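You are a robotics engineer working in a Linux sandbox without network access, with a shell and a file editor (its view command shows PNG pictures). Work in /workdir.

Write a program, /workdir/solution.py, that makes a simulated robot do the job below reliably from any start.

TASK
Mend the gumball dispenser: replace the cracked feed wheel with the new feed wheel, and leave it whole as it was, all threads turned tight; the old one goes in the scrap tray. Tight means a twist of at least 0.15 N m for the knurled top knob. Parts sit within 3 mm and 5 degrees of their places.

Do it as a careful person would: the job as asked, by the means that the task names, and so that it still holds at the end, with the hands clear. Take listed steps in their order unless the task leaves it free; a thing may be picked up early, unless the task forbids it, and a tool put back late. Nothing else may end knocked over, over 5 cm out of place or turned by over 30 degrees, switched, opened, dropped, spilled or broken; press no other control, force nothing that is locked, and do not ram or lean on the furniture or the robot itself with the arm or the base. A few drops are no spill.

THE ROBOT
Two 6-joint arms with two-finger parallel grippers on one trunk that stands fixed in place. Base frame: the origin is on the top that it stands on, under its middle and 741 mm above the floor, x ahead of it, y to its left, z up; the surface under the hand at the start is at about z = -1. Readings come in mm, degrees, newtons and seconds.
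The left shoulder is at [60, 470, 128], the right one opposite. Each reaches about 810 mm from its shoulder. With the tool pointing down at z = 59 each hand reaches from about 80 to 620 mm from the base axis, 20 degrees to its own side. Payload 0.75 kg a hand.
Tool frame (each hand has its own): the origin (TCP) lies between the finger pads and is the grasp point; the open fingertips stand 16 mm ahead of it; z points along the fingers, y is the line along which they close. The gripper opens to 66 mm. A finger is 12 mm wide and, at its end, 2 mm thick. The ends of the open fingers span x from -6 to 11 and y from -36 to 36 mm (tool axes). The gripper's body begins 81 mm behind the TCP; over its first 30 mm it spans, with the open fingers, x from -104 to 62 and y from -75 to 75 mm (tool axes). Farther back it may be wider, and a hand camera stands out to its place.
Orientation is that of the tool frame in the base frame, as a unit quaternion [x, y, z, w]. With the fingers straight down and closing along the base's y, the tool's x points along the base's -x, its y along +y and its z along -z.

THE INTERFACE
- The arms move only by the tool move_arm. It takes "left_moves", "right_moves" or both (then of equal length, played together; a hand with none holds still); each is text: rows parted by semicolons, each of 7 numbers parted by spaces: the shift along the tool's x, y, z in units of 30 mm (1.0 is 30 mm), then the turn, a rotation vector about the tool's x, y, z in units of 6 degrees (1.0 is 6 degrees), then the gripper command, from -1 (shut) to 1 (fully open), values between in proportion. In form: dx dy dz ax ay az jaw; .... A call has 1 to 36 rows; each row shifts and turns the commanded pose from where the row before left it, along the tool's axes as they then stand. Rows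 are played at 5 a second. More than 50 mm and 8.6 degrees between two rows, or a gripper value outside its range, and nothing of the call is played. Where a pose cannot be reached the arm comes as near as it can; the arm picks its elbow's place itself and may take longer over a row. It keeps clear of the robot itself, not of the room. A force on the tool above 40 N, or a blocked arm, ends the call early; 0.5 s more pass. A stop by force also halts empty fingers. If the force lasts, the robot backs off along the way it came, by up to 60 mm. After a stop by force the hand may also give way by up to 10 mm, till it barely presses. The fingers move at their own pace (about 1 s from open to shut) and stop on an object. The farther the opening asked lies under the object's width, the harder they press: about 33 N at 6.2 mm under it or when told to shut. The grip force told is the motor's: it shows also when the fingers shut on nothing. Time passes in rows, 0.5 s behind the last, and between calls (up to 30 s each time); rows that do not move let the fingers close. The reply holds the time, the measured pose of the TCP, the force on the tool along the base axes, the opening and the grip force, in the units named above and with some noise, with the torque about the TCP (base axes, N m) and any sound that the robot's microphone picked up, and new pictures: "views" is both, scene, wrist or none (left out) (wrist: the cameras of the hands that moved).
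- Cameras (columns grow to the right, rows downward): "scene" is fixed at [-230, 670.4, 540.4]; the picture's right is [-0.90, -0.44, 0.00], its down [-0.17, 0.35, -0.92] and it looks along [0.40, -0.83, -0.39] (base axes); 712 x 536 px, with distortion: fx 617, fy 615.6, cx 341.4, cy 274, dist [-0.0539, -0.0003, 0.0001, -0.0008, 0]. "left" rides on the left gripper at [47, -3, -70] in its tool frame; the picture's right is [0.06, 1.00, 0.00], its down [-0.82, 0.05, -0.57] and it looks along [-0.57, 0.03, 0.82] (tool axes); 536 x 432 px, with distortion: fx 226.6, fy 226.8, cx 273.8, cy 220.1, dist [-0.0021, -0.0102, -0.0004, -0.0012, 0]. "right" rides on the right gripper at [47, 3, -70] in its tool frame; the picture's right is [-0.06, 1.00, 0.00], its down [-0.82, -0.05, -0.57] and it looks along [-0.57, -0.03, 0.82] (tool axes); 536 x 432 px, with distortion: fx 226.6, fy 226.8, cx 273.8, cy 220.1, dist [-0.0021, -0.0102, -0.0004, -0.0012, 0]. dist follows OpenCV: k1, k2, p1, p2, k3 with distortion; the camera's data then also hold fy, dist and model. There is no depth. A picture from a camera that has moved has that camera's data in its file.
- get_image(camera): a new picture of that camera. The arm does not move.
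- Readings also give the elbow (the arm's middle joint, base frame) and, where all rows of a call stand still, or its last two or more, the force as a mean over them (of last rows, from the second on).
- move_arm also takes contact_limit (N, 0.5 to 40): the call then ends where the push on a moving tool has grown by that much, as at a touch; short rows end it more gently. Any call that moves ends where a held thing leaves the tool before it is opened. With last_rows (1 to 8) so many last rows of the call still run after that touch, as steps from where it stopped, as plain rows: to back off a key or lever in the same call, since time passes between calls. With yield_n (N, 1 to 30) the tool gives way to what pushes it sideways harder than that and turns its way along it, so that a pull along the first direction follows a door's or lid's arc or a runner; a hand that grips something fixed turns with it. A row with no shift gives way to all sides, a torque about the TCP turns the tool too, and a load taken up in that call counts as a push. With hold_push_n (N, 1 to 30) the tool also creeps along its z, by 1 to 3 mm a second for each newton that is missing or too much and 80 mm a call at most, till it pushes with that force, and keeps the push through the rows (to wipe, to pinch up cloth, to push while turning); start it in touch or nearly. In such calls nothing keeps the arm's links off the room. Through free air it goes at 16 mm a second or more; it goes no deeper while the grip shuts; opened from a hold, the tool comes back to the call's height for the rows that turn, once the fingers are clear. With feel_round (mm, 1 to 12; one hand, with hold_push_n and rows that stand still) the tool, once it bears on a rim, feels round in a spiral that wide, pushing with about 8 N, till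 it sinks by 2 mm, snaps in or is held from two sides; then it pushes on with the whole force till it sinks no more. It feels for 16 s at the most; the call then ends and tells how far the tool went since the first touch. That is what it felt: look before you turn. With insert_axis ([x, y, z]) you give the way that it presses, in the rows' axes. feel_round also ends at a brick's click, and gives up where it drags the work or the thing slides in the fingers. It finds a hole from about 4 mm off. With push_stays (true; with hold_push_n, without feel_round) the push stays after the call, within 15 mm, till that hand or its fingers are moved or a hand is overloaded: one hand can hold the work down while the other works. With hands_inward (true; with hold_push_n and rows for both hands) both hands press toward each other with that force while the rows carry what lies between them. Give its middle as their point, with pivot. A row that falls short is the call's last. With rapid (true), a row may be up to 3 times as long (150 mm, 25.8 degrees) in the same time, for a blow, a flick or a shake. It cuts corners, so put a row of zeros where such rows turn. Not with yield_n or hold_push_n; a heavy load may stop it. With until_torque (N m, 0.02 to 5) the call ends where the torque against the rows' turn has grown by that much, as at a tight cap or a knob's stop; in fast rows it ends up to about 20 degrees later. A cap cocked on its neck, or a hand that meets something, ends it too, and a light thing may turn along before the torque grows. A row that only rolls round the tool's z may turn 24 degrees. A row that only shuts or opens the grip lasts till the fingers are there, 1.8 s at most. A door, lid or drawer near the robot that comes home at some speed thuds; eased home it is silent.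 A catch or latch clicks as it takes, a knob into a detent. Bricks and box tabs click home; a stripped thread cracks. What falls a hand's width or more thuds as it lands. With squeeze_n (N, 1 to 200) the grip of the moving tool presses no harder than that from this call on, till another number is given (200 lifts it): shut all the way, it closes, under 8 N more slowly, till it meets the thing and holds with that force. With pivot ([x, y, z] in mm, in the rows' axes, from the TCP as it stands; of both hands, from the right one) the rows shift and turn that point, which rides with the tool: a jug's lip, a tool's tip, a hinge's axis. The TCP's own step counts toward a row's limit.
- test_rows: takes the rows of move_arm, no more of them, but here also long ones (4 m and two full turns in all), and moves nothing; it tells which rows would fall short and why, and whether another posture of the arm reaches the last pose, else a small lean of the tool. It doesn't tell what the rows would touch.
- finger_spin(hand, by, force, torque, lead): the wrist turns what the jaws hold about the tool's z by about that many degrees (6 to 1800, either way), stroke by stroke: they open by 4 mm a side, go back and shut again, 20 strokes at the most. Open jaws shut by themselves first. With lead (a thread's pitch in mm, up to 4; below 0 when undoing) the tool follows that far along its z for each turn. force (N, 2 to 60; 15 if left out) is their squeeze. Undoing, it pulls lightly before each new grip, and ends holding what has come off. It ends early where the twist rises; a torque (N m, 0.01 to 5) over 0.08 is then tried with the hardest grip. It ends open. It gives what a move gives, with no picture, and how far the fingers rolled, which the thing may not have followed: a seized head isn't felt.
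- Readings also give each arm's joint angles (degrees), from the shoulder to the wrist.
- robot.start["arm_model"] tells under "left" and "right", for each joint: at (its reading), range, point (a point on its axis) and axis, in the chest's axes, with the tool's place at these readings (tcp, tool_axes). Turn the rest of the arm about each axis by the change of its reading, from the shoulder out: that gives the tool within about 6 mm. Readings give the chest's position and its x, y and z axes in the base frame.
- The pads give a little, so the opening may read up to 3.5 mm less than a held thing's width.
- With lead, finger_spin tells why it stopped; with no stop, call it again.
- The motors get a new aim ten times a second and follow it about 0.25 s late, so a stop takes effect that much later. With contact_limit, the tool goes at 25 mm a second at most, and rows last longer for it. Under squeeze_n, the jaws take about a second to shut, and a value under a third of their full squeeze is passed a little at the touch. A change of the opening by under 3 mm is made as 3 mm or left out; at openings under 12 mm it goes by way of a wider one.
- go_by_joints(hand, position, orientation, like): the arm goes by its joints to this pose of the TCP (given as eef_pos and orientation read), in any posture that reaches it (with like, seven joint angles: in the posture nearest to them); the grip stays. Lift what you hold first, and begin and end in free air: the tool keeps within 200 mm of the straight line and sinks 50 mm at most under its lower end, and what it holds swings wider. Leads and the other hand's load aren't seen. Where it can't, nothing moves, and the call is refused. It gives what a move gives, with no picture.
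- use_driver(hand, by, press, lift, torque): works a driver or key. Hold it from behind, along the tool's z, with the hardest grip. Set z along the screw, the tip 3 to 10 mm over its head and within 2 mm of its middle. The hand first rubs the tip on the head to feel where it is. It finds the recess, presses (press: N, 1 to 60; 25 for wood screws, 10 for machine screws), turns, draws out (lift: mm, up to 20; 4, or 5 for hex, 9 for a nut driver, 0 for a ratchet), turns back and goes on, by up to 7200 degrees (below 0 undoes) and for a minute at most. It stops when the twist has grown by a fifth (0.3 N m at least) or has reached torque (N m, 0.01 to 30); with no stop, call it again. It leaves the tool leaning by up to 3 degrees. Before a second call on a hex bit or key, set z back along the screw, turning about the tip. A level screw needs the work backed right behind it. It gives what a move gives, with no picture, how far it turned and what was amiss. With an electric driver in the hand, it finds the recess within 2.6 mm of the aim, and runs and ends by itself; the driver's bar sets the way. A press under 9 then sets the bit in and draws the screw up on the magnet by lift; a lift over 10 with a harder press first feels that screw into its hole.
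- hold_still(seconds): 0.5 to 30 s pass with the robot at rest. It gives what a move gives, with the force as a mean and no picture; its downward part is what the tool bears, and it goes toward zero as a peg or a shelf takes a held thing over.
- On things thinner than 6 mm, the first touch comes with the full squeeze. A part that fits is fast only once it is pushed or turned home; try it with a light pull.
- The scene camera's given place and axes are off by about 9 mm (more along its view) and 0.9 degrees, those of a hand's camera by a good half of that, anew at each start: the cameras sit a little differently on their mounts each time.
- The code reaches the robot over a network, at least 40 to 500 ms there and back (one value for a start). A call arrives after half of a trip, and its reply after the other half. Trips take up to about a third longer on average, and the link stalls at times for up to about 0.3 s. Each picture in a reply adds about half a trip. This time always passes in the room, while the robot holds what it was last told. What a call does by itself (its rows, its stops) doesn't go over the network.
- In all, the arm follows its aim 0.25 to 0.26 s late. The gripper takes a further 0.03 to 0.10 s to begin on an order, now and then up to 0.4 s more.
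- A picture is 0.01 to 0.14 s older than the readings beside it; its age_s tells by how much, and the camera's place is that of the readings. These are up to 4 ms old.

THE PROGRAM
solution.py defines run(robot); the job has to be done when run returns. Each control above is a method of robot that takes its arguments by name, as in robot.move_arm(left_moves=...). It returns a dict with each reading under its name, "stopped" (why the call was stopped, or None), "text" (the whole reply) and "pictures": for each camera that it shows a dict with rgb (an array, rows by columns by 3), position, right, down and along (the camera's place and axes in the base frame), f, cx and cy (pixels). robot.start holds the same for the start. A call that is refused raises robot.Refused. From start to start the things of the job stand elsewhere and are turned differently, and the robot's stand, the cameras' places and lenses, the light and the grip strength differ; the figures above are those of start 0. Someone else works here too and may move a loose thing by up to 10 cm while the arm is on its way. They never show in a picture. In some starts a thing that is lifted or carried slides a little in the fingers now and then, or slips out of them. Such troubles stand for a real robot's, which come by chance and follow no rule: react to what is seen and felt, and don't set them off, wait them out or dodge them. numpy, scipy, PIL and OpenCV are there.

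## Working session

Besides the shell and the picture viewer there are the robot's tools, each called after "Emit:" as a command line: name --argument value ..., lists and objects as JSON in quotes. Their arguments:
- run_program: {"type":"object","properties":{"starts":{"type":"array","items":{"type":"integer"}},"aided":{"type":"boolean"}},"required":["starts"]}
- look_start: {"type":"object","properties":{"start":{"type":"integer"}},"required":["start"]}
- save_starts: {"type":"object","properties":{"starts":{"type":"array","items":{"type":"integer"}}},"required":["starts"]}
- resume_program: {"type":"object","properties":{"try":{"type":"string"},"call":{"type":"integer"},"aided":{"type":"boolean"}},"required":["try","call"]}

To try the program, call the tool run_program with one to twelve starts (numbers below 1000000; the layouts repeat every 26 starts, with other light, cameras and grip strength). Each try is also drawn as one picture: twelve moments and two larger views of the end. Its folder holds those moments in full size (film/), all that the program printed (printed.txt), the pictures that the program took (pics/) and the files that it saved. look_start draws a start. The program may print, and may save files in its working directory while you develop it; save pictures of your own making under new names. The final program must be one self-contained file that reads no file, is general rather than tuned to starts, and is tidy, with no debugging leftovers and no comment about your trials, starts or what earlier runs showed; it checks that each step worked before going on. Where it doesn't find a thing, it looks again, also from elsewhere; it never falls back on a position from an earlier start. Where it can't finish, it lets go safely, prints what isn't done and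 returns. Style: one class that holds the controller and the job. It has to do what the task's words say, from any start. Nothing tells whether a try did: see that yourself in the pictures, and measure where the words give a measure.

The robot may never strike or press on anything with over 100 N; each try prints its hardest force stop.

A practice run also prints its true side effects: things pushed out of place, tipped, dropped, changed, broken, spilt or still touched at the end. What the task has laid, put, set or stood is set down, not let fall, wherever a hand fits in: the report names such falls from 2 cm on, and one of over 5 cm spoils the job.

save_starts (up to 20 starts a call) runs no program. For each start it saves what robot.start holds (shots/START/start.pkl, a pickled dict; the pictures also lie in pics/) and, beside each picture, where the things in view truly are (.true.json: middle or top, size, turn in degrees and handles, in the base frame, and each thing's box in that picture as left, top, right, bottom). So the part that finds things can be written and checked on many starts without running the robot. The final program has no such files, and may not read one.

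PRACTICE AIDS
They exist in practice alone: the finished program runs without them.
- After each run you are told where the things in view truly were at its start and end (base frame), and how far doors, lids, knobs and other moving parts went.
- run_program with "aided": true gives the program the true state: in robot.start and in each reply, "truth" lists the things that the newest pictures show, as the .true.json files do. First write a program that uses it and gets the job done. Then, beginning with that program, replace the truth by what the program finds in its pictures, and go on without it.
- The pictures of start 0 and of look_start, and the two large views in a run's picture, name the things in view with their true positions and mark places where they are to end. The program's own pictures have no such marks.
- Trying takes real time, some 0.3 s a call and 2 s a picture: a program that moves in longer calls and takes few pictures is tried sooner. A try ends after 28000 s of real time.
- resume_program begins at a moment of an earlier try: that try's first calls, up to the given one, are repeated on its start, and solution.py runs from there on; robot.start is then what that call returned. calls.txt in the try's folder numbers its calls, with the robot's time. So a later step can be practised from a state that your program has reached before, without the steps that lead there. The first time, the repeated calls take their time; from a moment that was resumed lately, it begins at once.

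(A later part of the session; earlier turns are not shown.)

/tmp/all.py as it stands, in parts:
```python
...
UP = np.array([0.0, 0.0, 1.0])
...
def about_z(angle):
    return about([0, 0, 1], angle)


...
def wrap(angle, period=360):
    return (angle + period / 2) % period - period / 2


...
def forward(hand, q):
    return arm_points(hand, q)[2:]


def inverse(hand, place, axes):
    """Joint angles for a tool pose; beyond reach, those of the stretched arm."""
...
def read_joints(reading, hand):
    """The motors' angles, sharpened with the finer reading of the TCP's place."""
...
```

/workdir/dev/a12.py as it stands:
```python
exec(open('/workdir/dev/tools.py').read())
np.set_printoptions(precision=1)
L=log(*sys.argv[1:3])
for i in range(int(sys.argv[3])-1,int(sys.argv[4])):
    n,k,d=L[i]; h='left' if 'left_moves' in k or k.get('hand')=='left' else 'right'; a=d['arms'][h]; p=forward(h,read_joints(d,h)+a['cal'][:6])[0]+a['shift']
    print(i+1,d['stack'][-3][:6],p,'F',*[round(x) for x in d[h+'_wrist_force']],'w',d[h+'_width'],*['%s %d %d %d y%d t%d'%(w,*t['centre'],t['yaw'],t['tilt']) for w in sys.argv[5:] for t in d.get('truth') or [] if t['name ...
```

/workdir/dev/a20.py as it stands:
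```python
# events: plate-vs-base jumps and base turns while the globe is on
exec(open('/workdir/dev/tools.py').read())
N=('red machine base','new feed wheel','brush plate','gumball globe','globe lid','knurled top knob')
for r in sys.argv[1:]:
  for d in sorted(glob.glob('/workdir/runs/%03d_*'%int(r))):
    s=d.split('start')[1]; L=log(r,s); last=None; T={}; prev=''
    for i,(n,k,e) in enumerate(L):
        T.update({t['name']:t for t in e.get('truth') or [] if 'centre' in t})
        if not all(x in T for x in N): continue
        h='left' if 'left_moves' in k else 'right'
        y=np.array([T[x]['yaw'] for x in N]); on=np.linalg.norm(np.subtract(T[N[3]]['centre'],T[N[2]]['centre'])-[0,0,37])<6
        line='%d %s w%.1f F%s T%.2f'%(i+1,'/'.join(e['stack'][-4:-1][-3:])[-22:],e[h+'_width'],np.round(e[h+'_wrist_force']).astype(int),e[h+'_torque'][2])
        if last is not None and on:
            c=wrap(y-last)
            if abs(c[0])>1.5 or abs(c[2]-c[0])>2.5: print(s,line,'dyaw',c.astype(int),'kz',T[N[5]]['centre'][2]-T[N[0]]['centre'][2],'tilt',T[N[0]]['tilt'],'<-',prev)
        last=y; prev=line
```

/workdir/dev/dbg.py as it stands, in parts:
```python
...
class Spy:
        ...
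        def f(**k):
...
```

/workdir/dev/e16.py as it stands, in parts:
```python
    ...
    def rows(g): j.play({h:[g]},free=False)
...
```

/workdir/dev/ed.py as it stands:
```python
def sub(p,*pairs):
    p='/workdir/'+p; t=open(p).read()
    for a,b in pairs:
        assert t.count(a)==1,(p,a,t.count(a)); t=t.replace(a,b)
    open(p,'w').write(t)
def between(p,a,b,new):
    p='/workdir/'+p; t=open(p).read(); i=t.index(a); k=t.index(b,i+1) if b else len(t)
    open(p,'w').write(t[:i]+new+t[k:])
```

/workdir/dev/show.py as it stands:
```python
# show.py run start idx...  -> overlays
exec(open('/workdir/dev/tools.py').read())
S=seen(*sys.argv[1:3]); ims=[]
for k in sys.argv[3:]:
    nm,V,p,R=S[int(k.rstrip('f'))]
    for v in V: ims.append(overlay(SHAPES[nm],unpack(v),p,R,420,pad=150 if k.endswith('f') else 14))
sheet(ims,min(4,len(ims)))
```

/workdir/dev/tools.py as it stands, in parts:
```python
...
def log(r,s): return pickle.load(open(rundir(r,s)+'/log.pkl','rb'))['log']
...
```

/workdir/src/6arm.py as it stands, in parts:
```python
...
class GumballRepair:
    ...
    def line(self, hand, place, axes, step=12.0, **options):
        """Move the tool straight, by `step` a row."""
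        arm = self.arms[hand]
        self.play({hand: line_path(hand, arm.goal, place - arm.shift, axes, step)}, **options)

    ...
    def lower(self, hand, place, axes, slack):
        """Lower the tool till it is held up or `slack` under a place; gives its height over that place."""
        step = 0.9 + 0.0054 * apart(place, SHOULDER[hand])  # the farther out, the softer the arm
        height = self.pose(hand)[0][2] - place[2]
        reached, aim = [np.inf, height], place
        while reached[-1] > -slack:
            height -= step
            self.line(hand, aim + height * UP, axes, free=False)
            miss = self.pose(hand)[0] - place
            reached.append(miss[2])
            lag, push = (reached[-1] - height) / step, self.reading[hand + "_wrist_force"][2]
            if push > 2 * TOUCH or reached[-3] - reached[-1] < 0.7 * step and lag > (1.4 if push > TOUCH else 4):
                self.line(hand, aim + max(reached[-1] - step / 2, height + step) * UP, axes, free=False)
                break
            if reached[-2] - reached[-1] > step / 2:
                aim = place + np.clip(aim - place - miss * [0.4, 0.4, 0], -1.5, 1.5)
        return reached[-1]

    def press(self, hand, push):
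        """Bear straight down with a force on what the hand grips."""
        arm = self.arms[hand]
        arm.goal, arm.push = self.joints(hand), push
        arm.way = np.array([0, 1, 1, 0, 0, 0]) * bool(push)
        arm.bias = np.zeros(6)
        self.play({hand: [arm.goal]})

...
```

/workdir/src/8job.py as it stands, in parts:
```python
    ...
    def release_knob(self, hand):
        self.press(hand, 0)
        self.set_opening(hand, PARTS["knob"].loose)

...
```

```bash
cd /workdir && python3 dev/a12.py 31 517 500 534 knob base lid; python3 dev/show.py 31 517 66 67 68 70
```

```text
500 travel [378.5 141.8 225.6] F 7 -10 4 w 66.0 knob 399 158 7 y159 t0 base 165 -59 112 y-19 t0 lid 165 -56 203 y-11 t0
501 travel [377.2 140.9  88.1] F 2 -1 4 w 66.0 knob 399 158 7 y159 t0 base 165 -59 112 y-19 t0 lid 165 -56 203 y-11 t0
502 snap [377.2 140.9  88.1] F 2 -2 3 w 66.0 knob 399 158 7 y159 t0 base 165 -59 112 y-19 t0 lid 165 -56 203 y-11 t0
503 line [389.7 147.4  53. ] F 1 -2 3 w 66.0 knob 399 158 7 y159 t0 base 165 -59 112 y-19 t0 lid 165 -56 203 y-11 t0
504 snap [389.7 147.4  52.6] F 2 -2 4 w 66.0 knob 399 158 7 y159 t0 base 165 -59 112 y-19 t0 lid 165 -56 203 y-11 t0
505 set_op [389.8 147.6  52.1] F 2 -2 2 w 42.1 knob 399 158 7 y159 t0 base 165 -59 112 y-19 t0 lid 165 -56 203 y-11 t0
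506 line [395.7 149.9  28.6] F 0 -2 3 w 42.1 knob 399 158 7 y159 t0 base 165 -59 112 y-19 t0 lid 165 -56 203 y-11 t0
507 settle [396.2 150.8  25.4] F 0 -1 3 w 42.1 knob 399 158 7 y159 t0 base 165 -59 112 y-19 t0 lid 165 -56 203 y-11 t0
508 line [399.8 152.1  18.7] F 0 -2 3 w 42.1 knob 399 158 7 y159 t0 base 165 -59 112 y-19 t0 lid 165 -56 203 y-11 t0
509 set_op [400.  152.2  18.3] F 1 -3 8 w 27.3 knob 398 158 7 y159 t0 base 165 -59 112 y-19 t0 lid 165 -56 203 y-11 t0
510 line [399.4 154.7  55.3] F -1 0 -5 w 27.3 knob 398 161 44 y159 t1 base 165 -59 112 y-19 t0 lid 165 -56 203 y-11 t0
511 snap [399.3 154.7  55.8] F 0 1 -6 w 27.3 knob 398 161 45 y159 t1 base 165 -59 112 y-19 t0 lid 165 -56 203 y-11 t0
512 snap [399.3 154.7  55.8] F 0 0 -6 w 27.3 knob 398 161 45 y159 t1 base 165 -59 112 y-19 t0 lid 165 -56 203 y-11 t0
513 travel [205.   -6.9 325. ] F -4 14 -9 w 27.3 knob 206 -2 314 y89 t2 base 165 -59 112 y-19 t0 lid 165 -56 203 y-11 t0
514 travel [ 98.8 -44.  280.4] F 2 -16 8 w 27.3 knob 101 -42 270 y59 t0 base 165 -59 112 y-19 t0 lid 165 -56 203 y-11 t0
515 snap [ 98.8 -44.  280.4] F 0 -16 7 w 27.3 knob 101 -42 270 y59 t0 base 165 -59 112 y-19 t0 lid 165 -56 203 y-11 t0
516 travel [217.  -20.3 283.1] F 4 -16 6 w 27.3 knob 219 -16 272 y59 t0 base 165 -59 112 y-19 t0 lid 165 -56 203 y-11 t0
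517 snap [217.  -20.2 283.1] F 6 -15 7 w 27.3 knob 219 -16 272 y59 t0 base 165 -59 112 y-19 t0 lid 165 -56 203 y-11 t0
518 travel [163.  -58.5 259.6] F 4 -17 6 w 27.3 knob 165 -55 250 y59 t1 base 165 -59 112 y-19 t0 lid 165 -56 203 y-11 t0
519 snap [163.  -58.5 259.6] F 3 -16 6 w 27.3 knob 165 -55 250 y59 t1 base 165 -59 112 y-19 t0 lid 165 -56 203 y-11 t0
520 line [162.4 -59.3 255.4] F 2 -17 6 w 27.3 knob 165 -56 245 y59 t1 base 165 -59 112 y-19 t0 lid 165 -56 203 y-11 t0
521 snap [162.8 -59.5 254.8] F 2 -16 6 w 27.3 knob 165 -56 245 y59 t1 base 165 -59 112 y-19 t0 lid 165 -56 203 y-11 t0
522 line [163.7 -59.5 250.3] F 4 -16 7 w 27.3 knob 166 -56 240 y59 t1 base 165 -59 112 y-19 t0 lid 165 -56 203 y-11 t0
523 line [163.4 -59.5 247.9] F 3 -15 5 w 27.3 knob 166 -56 238 y59 t1 base 165 -59 112 y-19 t0 lid 165 -56 203 y-11 t0
524 line [163.4 -60.  243. ] F 4 -16 6 w 27.3 knob 166 -57 233 y59 t0 base 165 -59 112 y-19 t0 lid 165 -56 203 y-11 t0
525 line [163.4 -59.7 243. ] F 5 -18 6 w 27.3 knob 166 -57 233 y60 t0 base 165 -59 112 y-19 t0 lid 166 -56 203 y-11 t0
526 line [163.4 -59.7 242.9] F 4 -18 9 w 27.3 knob 166 -57 233 y60 t0 base 165 -59 112 y-19 t0 lid 166 -56 203 y-11 t0
527 line [163.2 -58.9 243.1] F 5 -18 10 w 27.3 knob 166 -57 233 y60 t0 base 165 -59 112 y-19 t0 lid 165 -56 203 y-11 t0
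528 line [163.  -57.6 245.6] F -2 12 -7 w 27.3 knob 165 -55 235 y60 t1 base 165 -59 112 y-19 t0 lid 166 -58 203 y-12 t0
529 set_op [162.3 -56.8 248.3] F -2 13 -6 w 42.1 knob 75 52 13 y-80 t114 base 165 -59 112 y-19 t0 lid 166 -58 203 y-12 t0
530 line [162.9 -55.7 255.7] F 0 2 -5 w 42.1 knob -4 124 12 y-45 t86 base 165 -59 112 y-19 t0 lid 166 -58 203 y-12 t0
531 line [158.3 -32.3 310.5] F 0 1 -5 w 42.1 knob -4 124 12 y-45 t86 base 165 -59 112 y-19 t0 lid 166 -58 203 y-12 t0
532 set_op [157.9 -31.6 312.5] F 1 -2 -2 w 66.0 knob -4 124 12 y-45 t86 base 165 -59 112 y-19 t0 lid 166 -58 203 y-12 t0
533 snap [157.9 -31.6 312.5] F 0 -2 -3 w 66.0 knob -4 124 12 y-45 t86 base 165 -59 112 y-19 t0 lid 166 -58 203 y-12 t0
534 travel [270.1 370.  372.1] F -4 1 -8 w 66.0 knob -4 124 12 y-45 t86 base 165 -59 112 y-19 t0 lid 166 -58 203 y-12 t0
```

View /tmp/m.png

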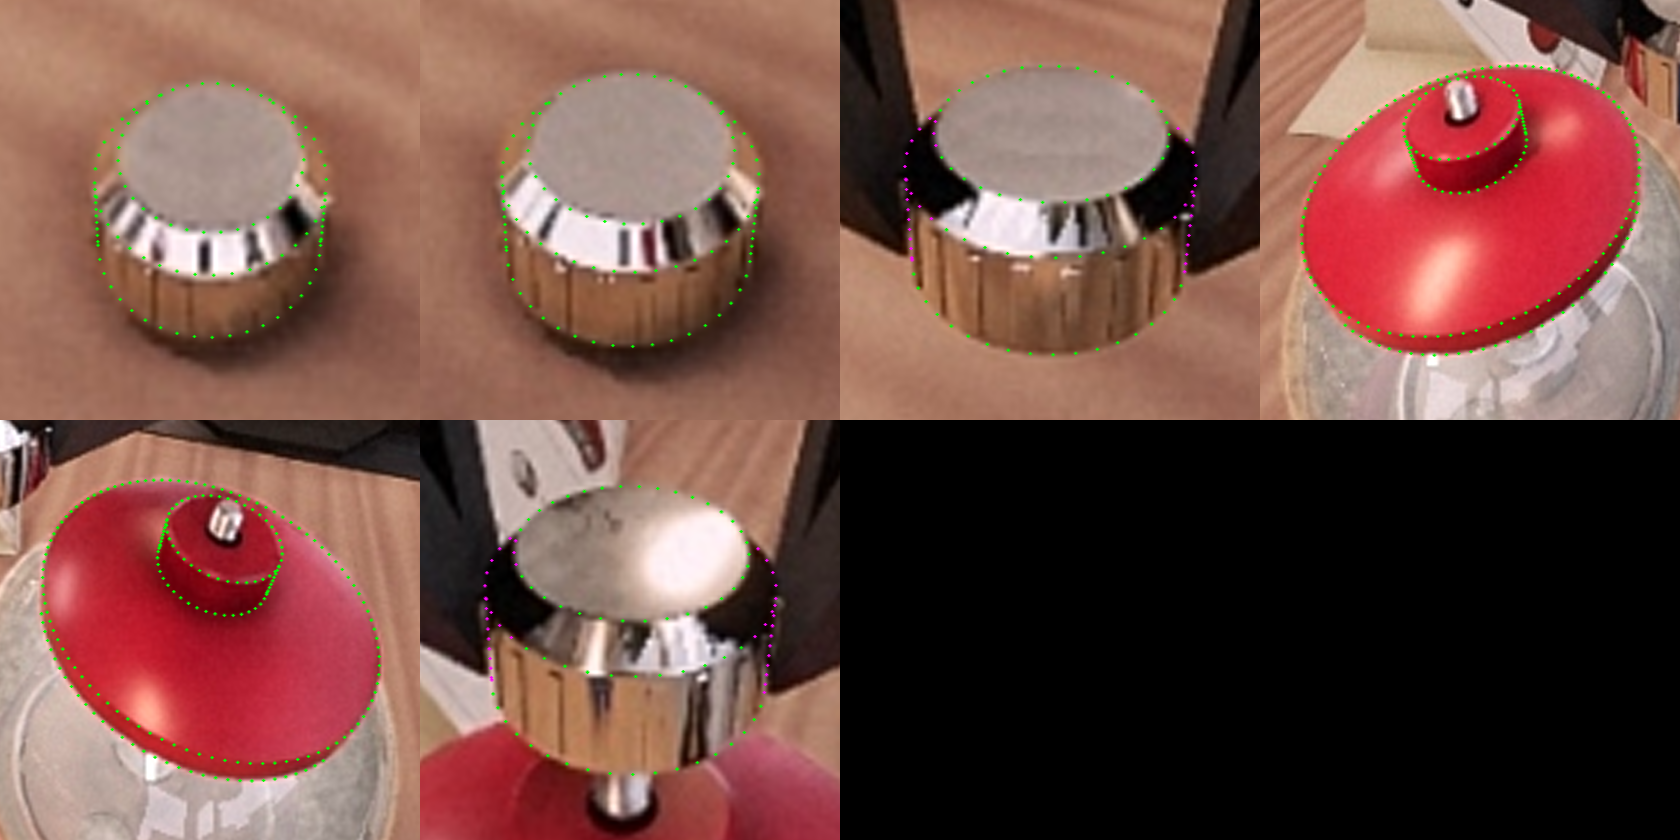

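```bash
cd /workdir && cat > dev/a21.py <<'EOF'
# rise of the tool between the touch in lower and the end of the opening
exec(open('/workdir/dev/tools.py').read())
for r in sys.argv[1:]:
  for d in sorted(glob.glob('/workdir/runs/%03d_*'%int(r))):
    s=d.split('start')[1]; L=log(r,s); out=[]
    def P(i):
        n,k,e=L[i]; h='left' if 'left_moves' in k or k.get('hand')=='left' else 'right'; a=e['arms'][h]
        return forward(h,read_joints(e,h)+a['cal'][:6])[0]
    for i in range(3,len(L)):
        if 'let_go' in L[i][2]['stack'] and 'lower' in L[i-1][2]['stack']:
            a,b=P(i-1)-P(i-2),P(i)-P(i-2); out.append('%.1f/%.1f(%.1f)'%(a[2],b[2],np.hypot(*b[:2])))
    print(s,*out[:13])
EOF
python3 dev/a21.py 30 31 26 | cut -c1-200; for r in 14 15 16 17 18 19 20 21 22 23 24 25 26 30; do python3 dev/sum.py $r 2>/dev/null | grep -A1 -E "left the tool|slipped" | grep SEARCH; done | awk '{print $3,$4}' | sort | uniq -c; grep -h Trouble runs/027_*/printed.txt | cut -c1-120 | sort | uniq -c
```

```text
104 0.3/0.4(0.6) -0.2/-0.2(2.4) 0.3/0.1(0.4) -0.0/-0.2(1.3) 0.9/0.8(3.0) 0.3/0.1(1.7) 1.0/1.2(1.2) 2.6/3.2(2.2) 0.5/0.9(1.3) 0.1/0.4(1.6)
161 0.4/0.0(1.0) 0.0/-0.1(1.3) 4.3/4.9(0.9) 0.3/0.6(1.8) 0.6/0.7(1.2) 1.0/1.1(0.4) 0.5/0.9(1.2) 2.8/2.9(2.5) 2.6/2.6(2.2) 0.8/4.9(0.4)
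216 0.4/1.7(1.0) 0.2/-0.0(3.3) 0.3/3.5(3.4) -0.1/-0.1(0.2) -0.0/0.0(0.3) 0.1/-0.1(1.6) -0.0/0.2(1.6) 0.3/0.3(2.2) 1.5/1.6(1.6) -0.0/0.6(1.9) 1.1/1.1(1.1) 3.1/4.1(4.6) 0.4/0.2(0.4)
245 -0.3/-0.2(0.4) 0.0/0.0(1.4) -0.0/-0.0(0.9)
300 0.2/0.7(1.1) 0.2/0.2(0.2) -0.3/3.8(1.5) 0.2/-0.2(3.2) 0.6/1.3(2.1) 0.3/0.0(1.8) 0.2/-0.7(2.0) -0.3/-0.3(3.3) 0.2/0.1(2.1) -0.0/0.0(0.3)
433 -0.1/0.1(1.7) -0.1/-0.3(3.4) -0.3/-0.4(2.8) -0.1/-0.8(0.8) -0.1/-0.2(0.4) 0.2/0.0(0.5) 0.8/1.0(0.8) 0.3/-0.0(2.5) 0.5/1.4(1.2) -0.0/-2.0(0.8)
245 -0.1/-0.0(0.2) 0.2/0.6(0.3) -0.1/-0.1(0.2) -0.2/-0.2(0.2) 0.3/0.3(0.7) 0.2/0.0(0.5) 0.0/-0.6(1.6) -0.2/-0.1(2.4) 0.2/1.9(2.5) 2.1/3.9(1.6) 1.2/1.4(1.8) -0.2/0.0(0.6) -0.1/-0.2(2.1)
517 -0.1/-0.0(1.5) -0.0/0.1(1.6) 0.3/1.1(1.2) 0.1/-0.0(0.3) -0.3/-0.4(0.1) 0.3/0.1(0.1) -0.3/0.0(0.7) 0.1/0.2(3.2) 5.2/5.4(1.2) 2.5/5.2(2.4)
15 0.2/0.6(1.7) 0.1/0.3(0.9) 0.4/0.6(1.9) -0.0/0.0(0.5) -0.0/-0.1(0.1) 0.3/0.8(1.3) 0.5/0.9(0.8) 0.4/2.2(1.2) 8.5/9.4(1.3) 1.4/3.1(0.6)
16 2.0/3.4(0.8) -0.2/-0.5(0.9) 1.8/3.3(1.5) 0.1/-0.1(0.5) -0.2/-0.2(1.6) 0.2/-0.6(0.7) 0.1/-0.0(1.1) -0.1/0.9(2.6) 5.7/6.8(1.6) 0.2/0.7(0.3)
17 -0.0/-0.0(0.4) 3.5/3.8(1.7) 1.6/1.8(1.9) -0.1/-0.3(0.7) -0.1/-0.2(0.3) 0.1/-0.7(1.4) 0.1/0.0(0.9) 0.0/0.1(3.0) 1.6/1.6(1.8) -0.1/-0.8(0.3)
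18 0.1/0.1(0.1) 0.0/1.2(1.7) 7.9/8.1(1.2) -0.0/-0.4(1.0) -0.3/-0.4(0.8) 1.3/1.3(1.0) -0.3/-0.4(1.4) 0.3/0.3(1.7) 3.4/6.0(1.1) -0.0/3.5(0.4)
19 -0.1/-0.4(1.2) -0.1/-0.0(0.2) 0.2/0.4(1.1) 0.0/-0.1(0.5) 0.2/0.4(2.3) -0.3/0.3(0.7) 0.0/0.0(0.7) 3.3/4.4(1.1) 4.6/4.6(1.2) 0.7/2.0(2.0) 0.3/0.4(0.3) -0.1/0.0(0.4) 0.2/0.1(2.6)
20 0.2/0.2(0.6) 0.1/-0.5(4.2) 5.0/6.3(0.9) -0.1/-0.1(0.1) 0.0/-0.2(0.3) 0.3/0.8(0.4) 2.3/2.4(1.9) 0.3/0.3(2.7) -0.0/0.1(1.9) -0.0/-1.2(1.3)
21 -0.2/-0.5(0.4) 0.2/0.3(1.6) 0.0/0.2(0.8) -0.2/-0.6(1.1) 0.1/-0.1(1.1) 0.1/-0.4(0.2) 0.2/-0.3(1.6) 3.9/4.5(2.2) 2.9/2.7(0.7) 0.3/2.5(1.7)
22 0.6/1.2(2.6) 0.0/0.3(0.9) 0.4/0.6(1.2) -0.3/-0.6(0.8) -0.0/0.2(1.8) 3.2/3.7(0.7) 2.2/4.0(0.8) 3.2/3.9(3.4) 1.0/4.1(1.8) 0.2/1.8(3.6) 0.1/0.0(0.6)
23 0.0/-0.1(1.5) -0.3/-0.3(1.6) 0.4/0.4(1.1) -0.1/-0.5(1.1) -0.1/-0.1(0.3) 0.5/0.5(0.3) -0.0/0.1(1.2) 0.1/0.2(2.4) 5.5/5.6(1.3) 1.4/4.6(1.2)
24 0.9/1.4(2.2) -0.0/-0.0(0.5) -0.3/-0.3(2.5) 0.5/0.1(0.4) 0.0/-0.4(0.8) -0.0/1.5(1.3) 0.4/1.8(1.9) 1.2/2.0(2.6) 2.9/4.6(3.0) -0.0/1.9(0.9)
25 -0.1/0.5(5.7) -0.2/0.2(2.5) 1.0/1.1(1.8) -0.0/0.2(0.8) 0.3/0.4(0.1) -0.0/0.0(1.2) 0.1/0.1(0.4) 0.7/1.8(1.7) 4.0/4.3(1.9) 0.3/0.2(0.2)
      1 knob 
      3 lid 
      1 new wheel
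      5 plate 
      1 Trouble: the arm stopped short: stopped in row 1 (right hand): the force on the tool passed its limit at 50 N (the readi
      1 Trouble: the arm stopped short: stopped in row 11 (left hand): the held thing left the tool; the commanded pose is now t
      1 Trouble: the arm stopped short: stopped in row 13 (left hand): the held thing left the tool; the commanded pose is now t
      2 Trouble: the arm stopped short: stopped in row 16 (right hand): the held thing left the tool; the commanded pose is now 
      1 Trouble: the arm stopped short: stopped in row 24 (right hand): the held thing left the tool; the commanded pose is now 
      1 Trouble: the arm stopped short: stopped in row 8 (left hand): the held thing left the tool; the commanded pose is now th
      1 Trouble: the globe is not where it was.
      5 Trouble: the plate has turned under the globe.
      1 Trouble: the plate is not in line with the outlet.
```

```bash
cd /workdir && grep -n "DEAD_BAND\|^SAG\|STIFFNESS\|LEARNING" src/1kin.py src/2cal.py; cat > dev/a22.py <<'EOF'
exec(open('/workdir/dev/tools.py').read())
np.set_printoptions(precision=2,suppress=True,linewidth=200)
first=True; rows=[]; ref=0; tot=0
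for r in sys.argv[1:]:
  for d in sorted(glob.glob('/workdir/runs/%03d_*'%int(r))):
    s=d.split('start')[1]; L=log(r,s)
    def H(i):
        k=L[i][1]; return 'left' if 'left_moves' in k or k.get('hand')=='left' else 'right'
    for i in range(3,len(L)):
        if 'let_go' in L[i][2]['stack'] and 'lower' in L[i-1][2]['stack']:
            h=H(i); a=L[i-2][2]['arms'][h]
            if first: print(a.keys()); first=False
            q=[read_joints(L[j][2],h) for j in (i-2,i-1,i)]
            dz=forward(h,q[2])[0]-forward(h,q[0])[0]
            rows.append(np.r_[dz[2],np.hypot(*dz[:2]),a['bias'],q[2]-q[0]])
R=np.array(rows); print(len(R)); print('bias mean',R[:,2:8].mean(0),'sd',R[:,2:8].std(0),'dq sd',R[:,8:].std(0))
print(R[np.argsort(-R[:,0])[:12]]); print(R[np.argsort(-R[:,1])[:8]])
EOF
python3 dev/a22.py 30 31 26
```

```text
src/1kin.py:23:DEAD_BAND = np.array([0.1, 0.79, 0.38, 0.14, 0.17, 0.12])  # how far friction keeps a joint behind its aim
src/1kin.py:24:SAG = np.array([0, 0.155, 0.069, 0.4, 0.057, 0])  # how far it sags, for each mm that a degree of it lifts the hand
src/1kin.py:25:STIFFNESS = np.array([0.75, 4.6, 4.0, 1.4, 0.65, 0.18])  # N m for each degree that it lags
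src/1kin.py:26:LEARNING = np.array([0.6, 0.5, 0.4, 0.3, 0.3, 0.3])  # the share of its miss that is made up for in the next move
dict_keys(['aim', 'goal', 'bias', 'way', 'cal', 'shift'])
213
bias mean [ 0.   -0.09  0.02 -0.   -0.09  0.03] sd [0.14 0.31 0.22 0.11 0.17 0.14] dq sd [0.12 0.25 0.56 0.52 0.77 0.44]
[[ 9.46  1.29 -0.06 -0.17  0.06 -0.05 -0.17  0.01  0.01 -0.04 -1.81  0.1   2.11 -0.3 ]
 [ 8.15  1.23  0.14 -1.13  0.12 -0.03 -0.24  0.23  0.01 -0.05 -1.63  0.3   2.14 -0.3 ]
 [ 6.85  1.64 -0.11 -0.63  0.16 -0.12 -0.19  0.04  0.09 -0.04 -1.4  -0.3   1.87  0.1 ]
 [ 6.34  0.9  -0.02 -0.51 -0.18  0.05 -0.25  0.08 -0.11 -0.05 -1.23  0.4   1.7  -0.6 ]
 [ 5.99  1.09  0.02 -0.36 -0.02  0.04 -0.16  0.04  0.   -0.01 -1.19  0.3   1.41 -0.4 ]
 [ 5.68  1.42 -0.09 -0.85  0.31 -0.02 -0.21 -0.06  0.08  0.68 -2.4  -0.17  2.81  0.2 ]
 [ 5.4   1.23 -0.08 -0.69  0.11 -0.03 -0.12 -0.06  0.13  0.59 -2.19 -0.43  2.51  0.1 ]
 [ 5.34  2.45 -0.05 -0.35 -0.19 -0.02 -0.07 -0.13 -0.02  0.65 -2.33 -0.11  2.9  -0.1 ]
 [ 4.86  0.26  0.03 -0.55  0.06 -0.05 -0.05  0.04 -0.01  0.55 -1.91 -0.1   2.02  0.  ]
 [ 4.84  0.87  0.11  0.02 -0.37 -0.01 -0.08  0.22 -0.01 -0.06 -1.01  0.1   1.58 -0.1 ]
 [ 4.73  1.19  0.28 -0.7   0.28 -0.23 -0.23  0.12 -0.06  0.64 -2.11  0.01  2.57 -0.1 ]
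 [ 4.67  2.98  0.01 -0.04 -0.24 -0.02 -0.01 -0.02  0.12 -0.   -1.05  0.01  1.86  0.2 ]]
[[ 0.79  5.65 -0.05  0.06 -0.08  0.11  0.15 -0.16 -0.07 -0.07 -0.03 -0.24  1.72  0.2 ]
 [ 3.81  4.42 -0.12 -0.74 -0.17 -0.05  0.   -0.03  0.03 -0.1  -1.11 -0.79  2.99  0.6 ]
 [-0.68  4.16  0.13  0.19 -0.17 -0.02 -0.11  0.25 -0.01 -0.09 -0.02 -0.5   1.28  0.6 ]
 [ 1.93  3.47 -0.04 -0.22  0.01  0.02  0.01  0.01  0.27  0.92 -1.79  0.29  1.4   0.3 ]
 [-0.02  3.41  0.26 -0.1   0.71 -0.13 -0.27  0.16  0.09 -0.03 -0.57 -0.6   2.    0.9 ]
 [ 3.46  3.38 -0.02 -0.86  0.14  0.26 -0.34 -0.13 -0.16 -0.34 -0.16 -0.39  0.81  0.4 ]
 [-0.25  3.31 -0.15 -0.17  0.17  0.05 -0.16 -0.11  0.03 -0.17 -0.07  0.01  1.11  0.2 ]
 [-0.21  3.3   0.19 -0.03  0.32 -0.19 -0.24  0.25 -0.22 -0.   -0.1  -0.11  0.9  -0.1 ]]
```

```bash
cd /workdir && cat > dev/a23.py <<'EOF'
exec(open('/workdir/dev/tools.py').read())
np.set_printoptions(precision=2,suppress=True,linewidth=200)
L=log(*sys.argv[1:3])
for i in range(int(sys.argv[3])-1,int(sys.argv[4])):
    n,k,d=L[i]; h='left' if 'left_moves' in k or k.get('hand')=='left' else 'right'; a=d['arms'][h]; q=read_joints(d,h)
    qa=inverse(h,*a['aim'])
    print(i+1,d['stack'][-3][:6],'q',q[[1,2,4]],'aim-q',(qa-q)[[1,2,4]],'goal-q',(a['goal']-a['cal'][:6]-q)[[1,2,4]],'way',a['way'][[1,2,4]],'F',*[round(x) for x in d[h+'_wrist_force']],'z %.1f'%forward(h,q)[0][2])
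EOF
python3 dev/a23.py 31 517 476 495;  python3 dev/a23.py 31 517 520 530
```

```text
476 line q [25.64 48.31 87.99] aim-q [-2.88  0.11 -0.48] goal-q [-0.04  0.   -0.16] way [-1.  1. -1.] F 3 -17 8 z 266.1
477 line q [25.19 49.78 86.89] aim-q [-2.7  -0.18 -0.3 ] goal-q [ 0.15 -0.28  0.02] way [-1.  1. -1.] F 4 -18 6 z 262.5
478 line q [25.06 50.6  86.16] aim-q [-2.78  0.1  -0.46] goal-q [ 0.06 -0.   -0.14] way [-1.  1. -1.] F 3 -15 7 z 259.4
479 line q [24.81 51.9  85.09] aim-q [-2.77 -0.06 -0.29] goal-q [ 0.08 -0.16  0.03] way [-1.  1. -1.] F 4 -17 6 z 255.0
480 line q [24.51 53.   84.3 ] aim-q [-2.72 -0.01 -0.4 ] goal-q [ 0.13 -0.11 -0.08] way [-1.  1. -1.] F 4 -14 5 z 251.8
481 line q [24.32 54.32 83.21] aim-q [-2.72 -0.29 -0.17] goal-q [ 0.13 -0.39  0.15] way [-1.  1. -1.] F 3 -16 6 z 246.5
482 line q [24.21 55.19 82.48] aim-q [-2.81 -0.1  -0.3 ] goal-q [ 0.04 -0.2   0.02] way [-1.  1. -1.] F 4 -18 5 z 242.9
483 line q [23.93 56.31 81.49] aim-q [-2.71 -0.18 -0.16] goal-q [ 0.13 -0.28  0.16] way [-1.  1. -1.] F 3 -16 5 z 239.6
484 line q [23.87 56.89 80.9 ] aim-q [-2.84  0.26 -0.42] goal-q [ 0.01  0.17 -0.1 ] way [-1.  1. -1.] F 3 -15 5 z 237.2
485 line q [23.75 58.   79.98] aim-q [-2.92  0.21 -0.35] goal-q [-0.07  0.12 -0.03] way [-1.  1. -1.] F 4 -15 5 z 232.3
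486 snap q [23.74 58.03 79.91] aim-q [-2.9   0.18 -0.29] goal-q [-0.06  0.09  0.03] way [-1.  1. -1.] F 4 -15 5 z 232.4
487 line q [23.58 59.01 79.12] aim-q [-3.14  0.6  -0.69] goal-q [-0.29  0.51 -0.37] way [-1.  1. -1.] F 3 -15 4 z 228.6
488 line q [23.3  60.18 78.28] aim-q [-3.04  0.44 -0.69] goal-q [-0.19  0.35 -0.37] way [-1.  1. -1.] F 3 -15 5 z 224.7
489 line q [22.86 61.1  77.32] aim-q [-2.67  0.37 -0.5 ] goal-q [ 0.17  0.28 -0.18] way [-1.  1. -1.] F 3 -16 5 z 224.1
490 line q [22.42 61.87 76.57] aim-q [-2.31  0.46 -0.53] goal-q [ 0.53  0.37 -0.21] way [-1.  1. -1.] F 1 -14 7 z 224.1
491 line q [22.22 62.5  75.79] aim-q [-2.18  0.67 -0.52] goal-q [ 0.67  0.58 -0.2 ] way [-1.  1. -1.] F 2 -14 8 z 222.9
492 line q [21.73 63.41 74.79] aim-q [-1.74  0.58 -0.29] goal-q [1.1  0.49 0.03] way [-1.  1. -1.] F 2 -14 9 z 222.8
493 line q [22.25 61.4  77.08] aim-q [-0.47 -0.75  0.13] goal-q [ 0.79 -0.08  0.11] way [ 1. -1.  1.] F -2 10 -7 z 228.0
494 set_op q [22.32 61.22 77.31] aim-q [-0.55 -0.57 -0.1 ] goal-q [ 0.72  0.1  -0.12] way [ 1. -1.  1.] F -2 12 -6 z 228.2
495 line q [21.88 59.79 79.2 ] aim-q [-2.83 -0.7  -0.11] goal-q [ 0.   -0.03 -0.12] way [-1. -1.  1.] F 0 0 -6 z 239.2
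520 line q [24.1  53.77 83.67] aim-q [-2.65 -0.04 -0.42] goal-q [-0.28  0.29 -0.22] way [-1.  1. -1.] F 2 -17 6 z 251.4
521 snap q [24.1 53.9 83.5] aim-q [-2.65 -0.16 -0.25] goal-q [-0.28  0.16 -0.05] way [-1.  1. -1.] F 2 -16 6 z 250.8
522 line q [23.69 55.49 82.1 ] aim-q [-2.63 -0.17 -0.12] goal-q [-0.12  0.04  0.15] way [-1.  1. -1.] F 4 -16 7 z 246.3
523 line q [23.64 56.02 81.7 ] aim-q [-2.85  0.47 -0.62] goal-q [-0.34  0.68 -0.35] way [-1.  1. -1.] F 3 -15 5 z 243.9
524 line q [23.5 57.2 80.6] aim-q [-2.96  0.41 -0.4 ] goal-q [-0.45  0.62 -0.13] way [-1.  1. -1.] F 4 -16 6 z 239.0
525 line q [22.84 58.41 79.38] aim-q [-2.58  0.38 -0.09] goal-q [-0.07  0.59  0.18] way [-1.  1. -1.] F 5 -18 6 z 238.9
526 line q [22.31 59.41 78.31] aim-q [-2.17  0.31  0.18] goal-q [0.34 0.52 0.45] way [-1.  1. -1.] F 4 -18 9 z 238.8
527 line q [21.68 60.5  77.31] aim-q [-1.66  0.13  0.38] goal-q [0.85 0.35 0.65] way [-1.  1. -1.] F 5 -18 10 z 238.9
528 line q [22.33 58.72 79.51] aim-q [-0.43 -1.09  0.46] goal-q [ 0.5  -0.11  0.4 ] way [ 1. -1.  1.] F -2 12 -7 z 241.5
529 set_op q [22.33 58.17 80.21] aim-q [-0.43 -0.53 -0.24] goal-q [ 0.5   0.44 -0.31] way [ 1. -1.  1.] F -2 13 -6 z 244.2
530 line q [22.31 56.79 81.48] aim-q [-2.72 -0.87  0.17] goal-q [-0.22  0.1   0.1 ] way [-1. -1.  1.] F 0 2 -5 z 251.7
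```

```bash
cd /workdir && cat > /tmp/e.py <<'EOF'
exec(open('/workdir/dev/ed.py').read())
sub('src/6arm.py',
('''                self.line(hand, aim + max(reached[-1] - step / 2, height + step) * UP, axes, free=False)
''','''                self.press(hand, 0)
'''),
('''"""Bear straight down with a force on what the hand grips."""''','''"""Stay in place and bear straight down, with a force or with none, on what the hand grips."""'''))
EOF
python3 /tmp/e.py; python3 dev/build.py e12 031_start517 lid_seat; cat dev/build.py
```

```text
import sys,glob,pickle,base64,zlib
# usage: build.py experiment [run [key]]
t=''.join(open(f).read() for f in sorted(glob.glob('/workdir/src/[1-8]*.py')))+open('/workdir/dev/dbg.py').read()
if len(sys.argv)>2:
    run=glob.glob('/workdir/runs/%s*'%sys.argv[2])[0]
    if len(sys.argv)>3: b=open(run+'/state_%s.pkl'%sys.argv[3],'rb').read()
    else: b=pickle.dumps(pickle.load(open(run+'/log.pkl','rb'))['extra'])
    t+='\nimport base64,zlib\nSTATE=pickle.loads(zlib.decompress(base64.b64decode(%r)))\n'%base64.b64encode(zlib.compress(b))
else: t+='\nSTATE=None\n'
t+='KEY=%r\n'%(sys.argv[3] if len(sys.argv)>3 else None)
open('/workdir/solution.py','w').write(t+open('/workdir/dev/%s.py'%sys.argv[1]).read())
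```

Emit:
resume_program --try "031_start517" --call 448 --aided true

```text
start 517: the program ran to its end; ended at 2330 s after 776 calls; force stops 0; side effects: none; picture: runs/032_start517/film.png
truly, at the start (base frame, mm): red machine base middle [165.0, -59.0, 112.0], turned -19.0 degrees; new feed wheel middle [20.0, -240.0, 13.0], turned -144.0 degrees; brush plate middle [166.0, -57.0, 103.0], turned -19.0 degrees; gumball globe middle [166.0, -57.0, 140.0], turned -19.0 degrees; globe lid middle [166.0, -57.0, 203.0], turned -19.0 degrees; knurled top knob middle [166.0, -57.0, 227.0], turned -19.0 degrees; cracked feed wheel middle [166.0, -57.0, 101.0], turned -19.0 degrees; scrap tray top [207.0, 265.0, 2.0], turned -31.0 degrees; scrap tray middle [207.0, 265.0, 12.0], turned -121.0 degrees; leaflet middle [366.0, -404.0, 130.0], turned -79.0 degrees; gumball refill jar middle [534.0, 303.0, 63.0], turned -94.0 degrees
truly, at the end (base frame, mm): red machine base middle [165.0, -63.0, 112.0], turned -21.0 degrees; new feed wheel middle [166.0, -60.0, 101.0], turned -141.0 degrees; brush plate middle [167.0, -60.0, 103.0], turned -21.0 degrees; gumball globe middle [164.0, -61.0, 140.0], turned -18.0 degrees; globe lid middle [165.0, -61.0, 203.0], turned -11.0 degrees; knurled top knob middle [166.0, -60.0, 227.0], turned -60.0 degrees; cracked feed wheel middle [206.0, 265.0, 17.0], turned -59.0 degrees; scrap tray top [207.0, 265.0, 2.0], turned -31.0 degrees; leaflet middle [366.0, -404.0, 130.0], turned -79.0 degrees; scrap tray middle [207.0, 265.0, 12.0], turned -121.0 degrees; gumball refill jar middle [534.0, 303.0, 63.0], turned -94.0 degrees
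Trouble: the plate has turned under the globe.
Trouble: the arm stopped short: stopped in row 9 (right hand): the held thing left the tool; the commanded pose is now the measured one.
The dispenser is mended.
```

```bash
cd /workdir && python3 dev/sum.py 32; python3 dev/a21.py 32; python3 dev/a20.py 32; grep -n "lower\|XX" runs/032_start517/out.txt | cut -c1-200
```

```text
517 t2329 n776 wheel+0 plate+0 gap 0.40 5.99 -0.15 | -49 5 2 5 4 -1 3 8 10 10 17 26 27 -52 2 3 6 9 1 1 5 5 20 18 24 29 36
     [401] ...XX play Mishap('the arm stopped short: stopped in row 9 (right hand): the held thing left the tool; the commanded pose is
     [407] SEARCH new wheel
517 0.2/0.5(0.3) 0.0/0.1(0.3) 0.2/0.2(0.4) -0.1/-0.1(0.3) -0.2/-0.2(0.1) 0.8/1.6(0.2) 0.1/0.0(1.1) 0.2/-0.2(0.5) -0.1/-0.1(0.3) 0.2/0.5(0.4) 0.0/0.0(0.0)
9:[41] ..lower -2.86 11 side 1.89 lag 2.87 [1.1 2.  3.6 2.4] F (6 5 5 5 5) end [ 0.3 -0.5 -2.9]
11:[50] ..lower 0.03 8 side 0.84 lag 11.19 [11.2 13.9 17.6  0.2] F (7 8 7 10 -5) end [-0.   1.3  0.2]
22:[89] ..lower 1.08 8 side 1.43 lag 6.80 [ 6.8 10.6 14.4  0. ] F (6 8 8 10 -2) end [0.7 0.2 1.1]
48:[289] ..lower -1.02 10 side 1.27 lag 0.73 [-0.4  0.3  1.9  0.2] F (4 5 10 21 2) end [ 0.1 -0.1 -0.9]
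57:[319] ..lower 0.33 6 side 1.56 lag 0.01 [ 0.   2.3  5.7 -0.1] F (2 2 6 11 0) end [ 1.4 -1.3  0.3]
66:[349] ..lower 1.92 7 side 0.77 lag -0.10 [-0.1  2.3  4.8 -0.2] F (3 4 9 18 6) end [ 0.3 -0.1  1.7]
77:[384] ..lower 1.72 7 side 2.06 lag 2.86 [ 2.9  6.7 10.3  0.8] F (2 6 8 10 -1) end [1.2 1.6 2.5]
85:[401] ...XX play Mishap('the arm stopped short: stopped in row 9 (right hand): the held thing left the tool; the commanded pose is now the measured one')
99:[473] ..lower -1.51 13 side 1.16 lag 3.75 [2.3 0.9 2.1 2.2] F (4 5 3 5 5) end [ 0.3  0.1 -1.5]
101:[504] ..lower -0.05 30 side 1.64 lag 2.39 [1.6 1.3 2.  1.5] F (3 4 5 3 4) end [ 0.4 -0.1 -0.1]
103:[514] ..lower 0.78 9 side 1.67 lag 2.06 [1.7 3.4 6.5 0.1] F (5 3 6 12 1) end [-0.3 -0.1  0.9]
116:[557] ..lower 0.40 13 side 1.42 lag 2.10 [2.1 3.7 6.8 0.2] F (4 4 6 10 1) end [0.7 0.7 0.6]
129:[596] ..lower 0.51 10 side 1.53 lag 2.17 [ 2.2  5.5  9.5 -0.1] F (2 5 12 13 3) end [-0.6 -1.4  0.4]
140:[633] ..lower -0.99 10 side 0.94 lag 0.41 [ 0.4 -0.5 -0.3  0.9] F (5 6 4 5 5) end [ 0.3 -0.2 -1. ]
142:[641] ..lower 0.29 7 side 0.56 lag 6.00 [ 6.   9.2 12.9  0.2] F (5 7 7 10 -5) end [-0.3  0.2  0.5]
153:[677] ..lower 0.71 7 side 1.86 lag 1.16 [1.2 4.4 7.4 0. ] F (4 5 8 10 2) end [-0.6 -1.1  0.7]
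```

```bash
cd /workdir && cat > dev/a24.py <<'EOF'
# per assembly: relative poses when the plate is let go, and later yaw events of wheel/plate till the plate is gripped again
exec(open('/workdir/dev/tools.py').read())
N=('red machine base','new feed wheel','brush plate')
for r in sys.argv[1:]:
  for d in sorted(glob.glob('/workdir/runs/%03d_*'%int(r))):
    s=d.split('start')[1]
    try: L=log(r,s)
    except Exception: continue
    last=None; T={}; cur=None
    for i,(n,k,e) in enumerate(L):
        T.update({t['name']:t for t in e.get('truth') or [] if 'centre' in t})
        if not all(x in T for x in N): continue
        y=np.array([T[x]['yaw'] for x in N]); c=np.array([T[x]['centre'] for x in N],float)
        on=np.linalg.norm(c[2]-c[1]-[0,0,2])<3.5 and np.linalg.norm(c[1]-c[0]-[0,0,-11])<6
        if on and cur is None and 'let_go' in e['stack'] and 'snap' in e['stack']:
            cur='%s/%s w%+4d p%+d off%s:'%(r,s,wrap(y[1]-y[0]),wrap(y[2]-y[0]),((c[2]-c[1])@about_z(y[0]))[:2].round(0).astype(int)); last=y
        elif cur and (not on or i==len(L)-1): print(cur); cur=None
        elif cur:
            ch=wrap(y-last); last=y
            if max(abs(ch[1:]-ch[0]))>1.5: cur+=' [%d %s w%+d p%+d]'%(i+1,'/'.join(x[:5] for x in e['stack'][-5:-2]),ch[1]-ch[0],ch[2]-ch[0])
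EOF
python3 dev/a24.py 14 15 16 17 18 19 20 21 22 23 24 25 26 30 31 32 | cut -c1-250
```

```text
18/0 w-122 p+2 off[0 0]:
20/0 w-118 p+2 off[0 1]: [708 attem/tight/wind w+7 p-2] [789 attem/tight/wind w-4 p+15] [791 attem/tight/wind w+2 p-20]
20/27 w-119 p+0 off[ 1 -1]:
20/28 w+122 p+2 off[-1  0]: [898 attem/tight/wind w+1 p-8] [902 attem/tight/wind w-4 p+2]
22/1 w  -7 p+0 off[0 0]:
22/3 w  +2 p+3 off[0 1]:
22/4 w  +0 p+1 off[ 0 -1]:
22/5 w  +0 p+1 off[ 0 -1]:
22/6 w+122 p+1 off[0 1]:
22/7 w  +2 p+1 off[1 0]:
22/8 w  +1 p+3 off[-1  0]:
23/10 w-120 p-1 off[ 0 -1]:
23/11 w-116 p+6 off[0 0]:
23/12 w  +0 p+0 off[-1  0]:
23/13 w+120 p+1 off[1 0]:
23/14 w  +1 p+1 off[ 0 -1]: [616 tight/grip_/press w-5 p-7]
23/2 w+120 p-1 off[-1  1]:
23/2 w+119 p-1 off[ 0 -1]:
23/3 w  +2 p+2 off[0 2]:
23/4 w  -1 p+1 off[-1 -1]: [487 put_o/lower/line w+3 p-2]
23/7 w  +0 p+1 off[ 1 -1]:
23/9 w+119 p+0 off[-1  0]: [673 put_o/lower/line w+0 p-3]
26/15 w  +0 p-1 off[-1  1]:
26/16 w+119 p+0 off[ 0 -1]:
26/17 w  -1 p+0 off[0 0]:
26/18 w+120 p+0 off[1 0]:
26/19 w+121 p+0 off[-1  0]: [614 attem/tight/wind w+1 p+7]
26/19 w+120 p+0 off[0 1]:
26/20 w  +0 p+1 off[1 0]:
26/21 w+122 p+2 off[0 0]:
26/22 w-120 p+0 off[-1  1]: [584 put_o/lower/line w-2 p+0]
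26/23 w-120 p+0 off[-1 -1]: [496 put_o/lower/line w-2 p+0]
26/24 w+119 p+0 off[-1  2]: [512 put_o/lower/line w+0 p-3]
26/25 w-121 p+0 off[1 0]:
30/104 w+118 p+0 off[1 1]:
30/161 w  +0 p+1 off[-1  1]:
30/216 w  +3 p+3 off[-1  0]: [516 put_o/lower/line w-2 p+10] [643 unscr/relea/press w+0 p-2]
30/216 w  -1 p-1 off[0 0]:
30/216 w  -3 p-1 off[0 0]:
30/300 w  +0 p+0 off[-1  1]:
30/433 w+118 p+0 off[0 0]:
31/245 w  -1 p-1 off[0 0]:
31/245 w  +1 p-14 off[0 0]:
31/245 w  +0 p+1 off[1 0]: [1150 <gene/lower/line w+0 p-2] [1195 put_o/lower/line w+0 p+2]
31/517 w-119 p+0 off[ 0 -1]:
32/517 w-119 p+0 off[ 0 -1]:
32/517 w-120 p+0 off[1 1]:
```

```bash
cd /workdir && python3 dev/a12.py 31 245 438 448 plate new base globe; sed -n 24,40p runs/032_start517/out.txt | cut -c1-250; python3 dev/a12.py 32 517 200 204 plate new base
```

```text
438 line [  9.4 133.7 200.5] F 1 0 2 w 45.7 plate 7 133 99 y-99 t0 new 7 133 97 y-99 t0 base 5 134 108 y-98 t0 globe 9 135 144 y-99 t1
439 line [  9.3 133.8 197.1] F 0 0 2 w 45.7 plate 7 133 99 y-99 t0 new 7 133 97 y-99 t0 base 5 134 108 y-98 t0 globe 9 135 141 y-99 t1
440 line [  9.2 134.  194.3] F 1 0 2 w 45.8 plate 7 133 99 y-99 t0 new 7 133 97 y-99 t0 base 5 134 108 y-98 t0 globe 9 135 138 y-99 t1
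441 line [  8.8 133.2 192.6] F -1 -3 6 w 45.8 plate 7 133 99 y-99 t0 new 7 133 97 y-99 t0 base 5 134 108 y-98 t0 globe 9 134 136 y-99 t1
442 line [  8.5 132.5 192. ] F -2 -1 12 w 46.3 plate 7 135 103 y-109 t6 new 7 135 97 y-97 t0 base 5 134 108 y-98 t0 globe 8 134 136 y-99 t0
443 line [  8.5 131.4 192.3] F -1 0 17 w 46.4 plate 7 134 99 y-112 t0 new 7 134 97 y-97 t0 base 5 134 108 y-98 t0 globe 8 133 136 y-99 t0
444 line [  9.8 133.2 192.1] F -1 -2 -5 w 46.4 plate 7 134 99 y-112 t0 new 7 134 97 y-97 t0 base 5 134 108 y-98 t0 globe 10 135 136 y-98 t0
445 set_op [  9.9 133.3 192.2] F -2 -3 -3 w 36.5 plate 7 134 99 y-112 t0 new 7 134 97 y-97 t0 base 5 134 108 y-98 t0 globe 10 135 136 y-98 t0
446 line [ 12.6 135.8 203.1] F -1 -1 -5 w 36.5 plate 7 134 99 y-112 t0 new 7 134 97 y-97 t0 base 5 134 108 y-98 t0 globe 10 135 136 y-98 t0
447 line [ 23.5 154.6 257.2] F 0 0 -5 w 36.5 plate 7 134 99 y-112 t0 new 7 134 97 y-97 t0 base 5 134 108 y-98 t0 globe 10 135 136 y-98 t0
448 set_op [ 23.6 154.8 257.4] F 0 -2 2 w 66.0 plate 7 134 99 y-112 t0 new 7 134 97 y-97 t0 base 5 134 108 y-98 t0 globe 10 135 136 y-98 t0
[94]    truth (base [165. -59. 112.] -19 0) (knob [166. -57. 233.] 60 0)
[94] === STATE tighten t 1049.30
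[100] ...match#15 capped lid 1 d [-1.9  1.3  0.6] yaw -0.00 s 0.90
[102] ...match#16 capped lid 2 d [ 0.1  0.1 -0.1] yaw 0.00 s 0.89
[170] .wind True -49 5 2 5 4 -1 3 8 10 10 17 26 27 z 233.98 F 12.80 -19 50
[182] ...match#17 capped lid 2 d [ 0.5 -0.3 -0.7] yaw -0.00 s 0.81
[182] ..match#18 knob 2 d [-0.1  0.2 -2.6] yaw 0.00 s 0.55
[182] .gap 0.40
[182]    truth (base [165. -59. 112.] -19 0) (lid [165. -57. 203.] -12 0) (knob [166. -57. 227.] 50 0)
[184] .match#19 plate 1 d [ 0.6 -2.9  0.8] yaw 178.19 s 0.33
[184] skew plate 177.62
[184] === STATE unscrew t 1208.10
[187] ...match#20 capped lid 1 d [-0.   0.2  0.7] yaw -0.00 s 0.90
[189] ...match#21 capped lid 2 d [ 0.  -0.2  0.1] yaw -0.00 s 0.88
[265] ...match#22 capped lid 2 d [ 0.  -0.4  0.3] yaw 0.00 s 0.85
[265] ..match#23 knob 2 d [-0.2  0.2  3. ] yaw 0.00 s 0.59
[265] .gap 5.99
200 press [160.8 -58.6 234.5] F 1 4 17 w 27.8 plate 165 -58 103 y-19 t0 new 166 -57 101 y-138 t0 base 165 -59 112 y-19 t0
201 unscre [162.2 -58.9 233.1] F 1 3 15 w 26.5 plate 165 -58 103 y-19 t0 new 166 -57 101 y-138 t0 base 165 -59 112 y-19 t0
202 press [162.1 -58.8 233.2] F 0 4 0 w 26.5 plate 165 -58 103 y-19 t0 new 166 -57 101 y-138 t0 base 165 -59 112 y-19 t0
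203 set_op [162.1 -58.8 233.2] F 1 3 1 w 42.4 plate 165 -58 103 y-19 t0 new 166 -57 101 y-138 t0 base 165 -59 112 y-19 t0
204 grip_k [162.  -58.6 233.2] F 2 3 1 w 42.4 plate 165 -58 103 y-19 t0 new 166 -57 101 y-138 t0 base 165 -59 112 y-19 t0
```

```bash
cd /workdir && tail -12 runs/032_start517/out.txt | cut -c1-150; N=$(grep -o "match#[0-9]* plate" runs/032_start517/out.txt | tail -1 | grep -o "[0-9]*"); python3 dev/show.py 32 517 19 19f $N ${N}f
```

```text
[682] === STATE tighten t 2165.20
[686] ...match#87 capped lid 1 d [0.8 0.7 0.7] yaw -0.00 s 0.89
[688] ...match#88 capped lid 2 d [ 0.3 -0.1  0.1] yaw 0.00 s 0.89
[760] .wind True -52 2 3 6 9 1 1 5 5 20 18 24 29 36 z 234.63 F 11.90 -21 -60
[772] ...match#89 capped lid 2 d [-0.6 -0.3 -0.1] yaw -0.00 s 0.83
[772] ..match#90 knob 2 d [ 0.2  0.6 -3.1] yaw -0.00 s 0.55
[772] .gap -0.15
[772]    truth (base [165. -63. 112.] -21 0) (lid [165. -61. 203.] -11 0) (knob [166. -60. 227.] -60 0)
[774] .match#91 plate 1 d [ 2.3 -0.  -0.1] yaw 1.78 s 0.34
[774] skew plate 1.36
[776] === STATE end t 2329.60
[776]    truth (base [165. -63. 112.] -21 0) (new [166. -60. 101.] -141 0) (plate [167. -60. 103.] -21 0) (globe [164. -61. 140.] -18 0) (lid [165. -6
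```

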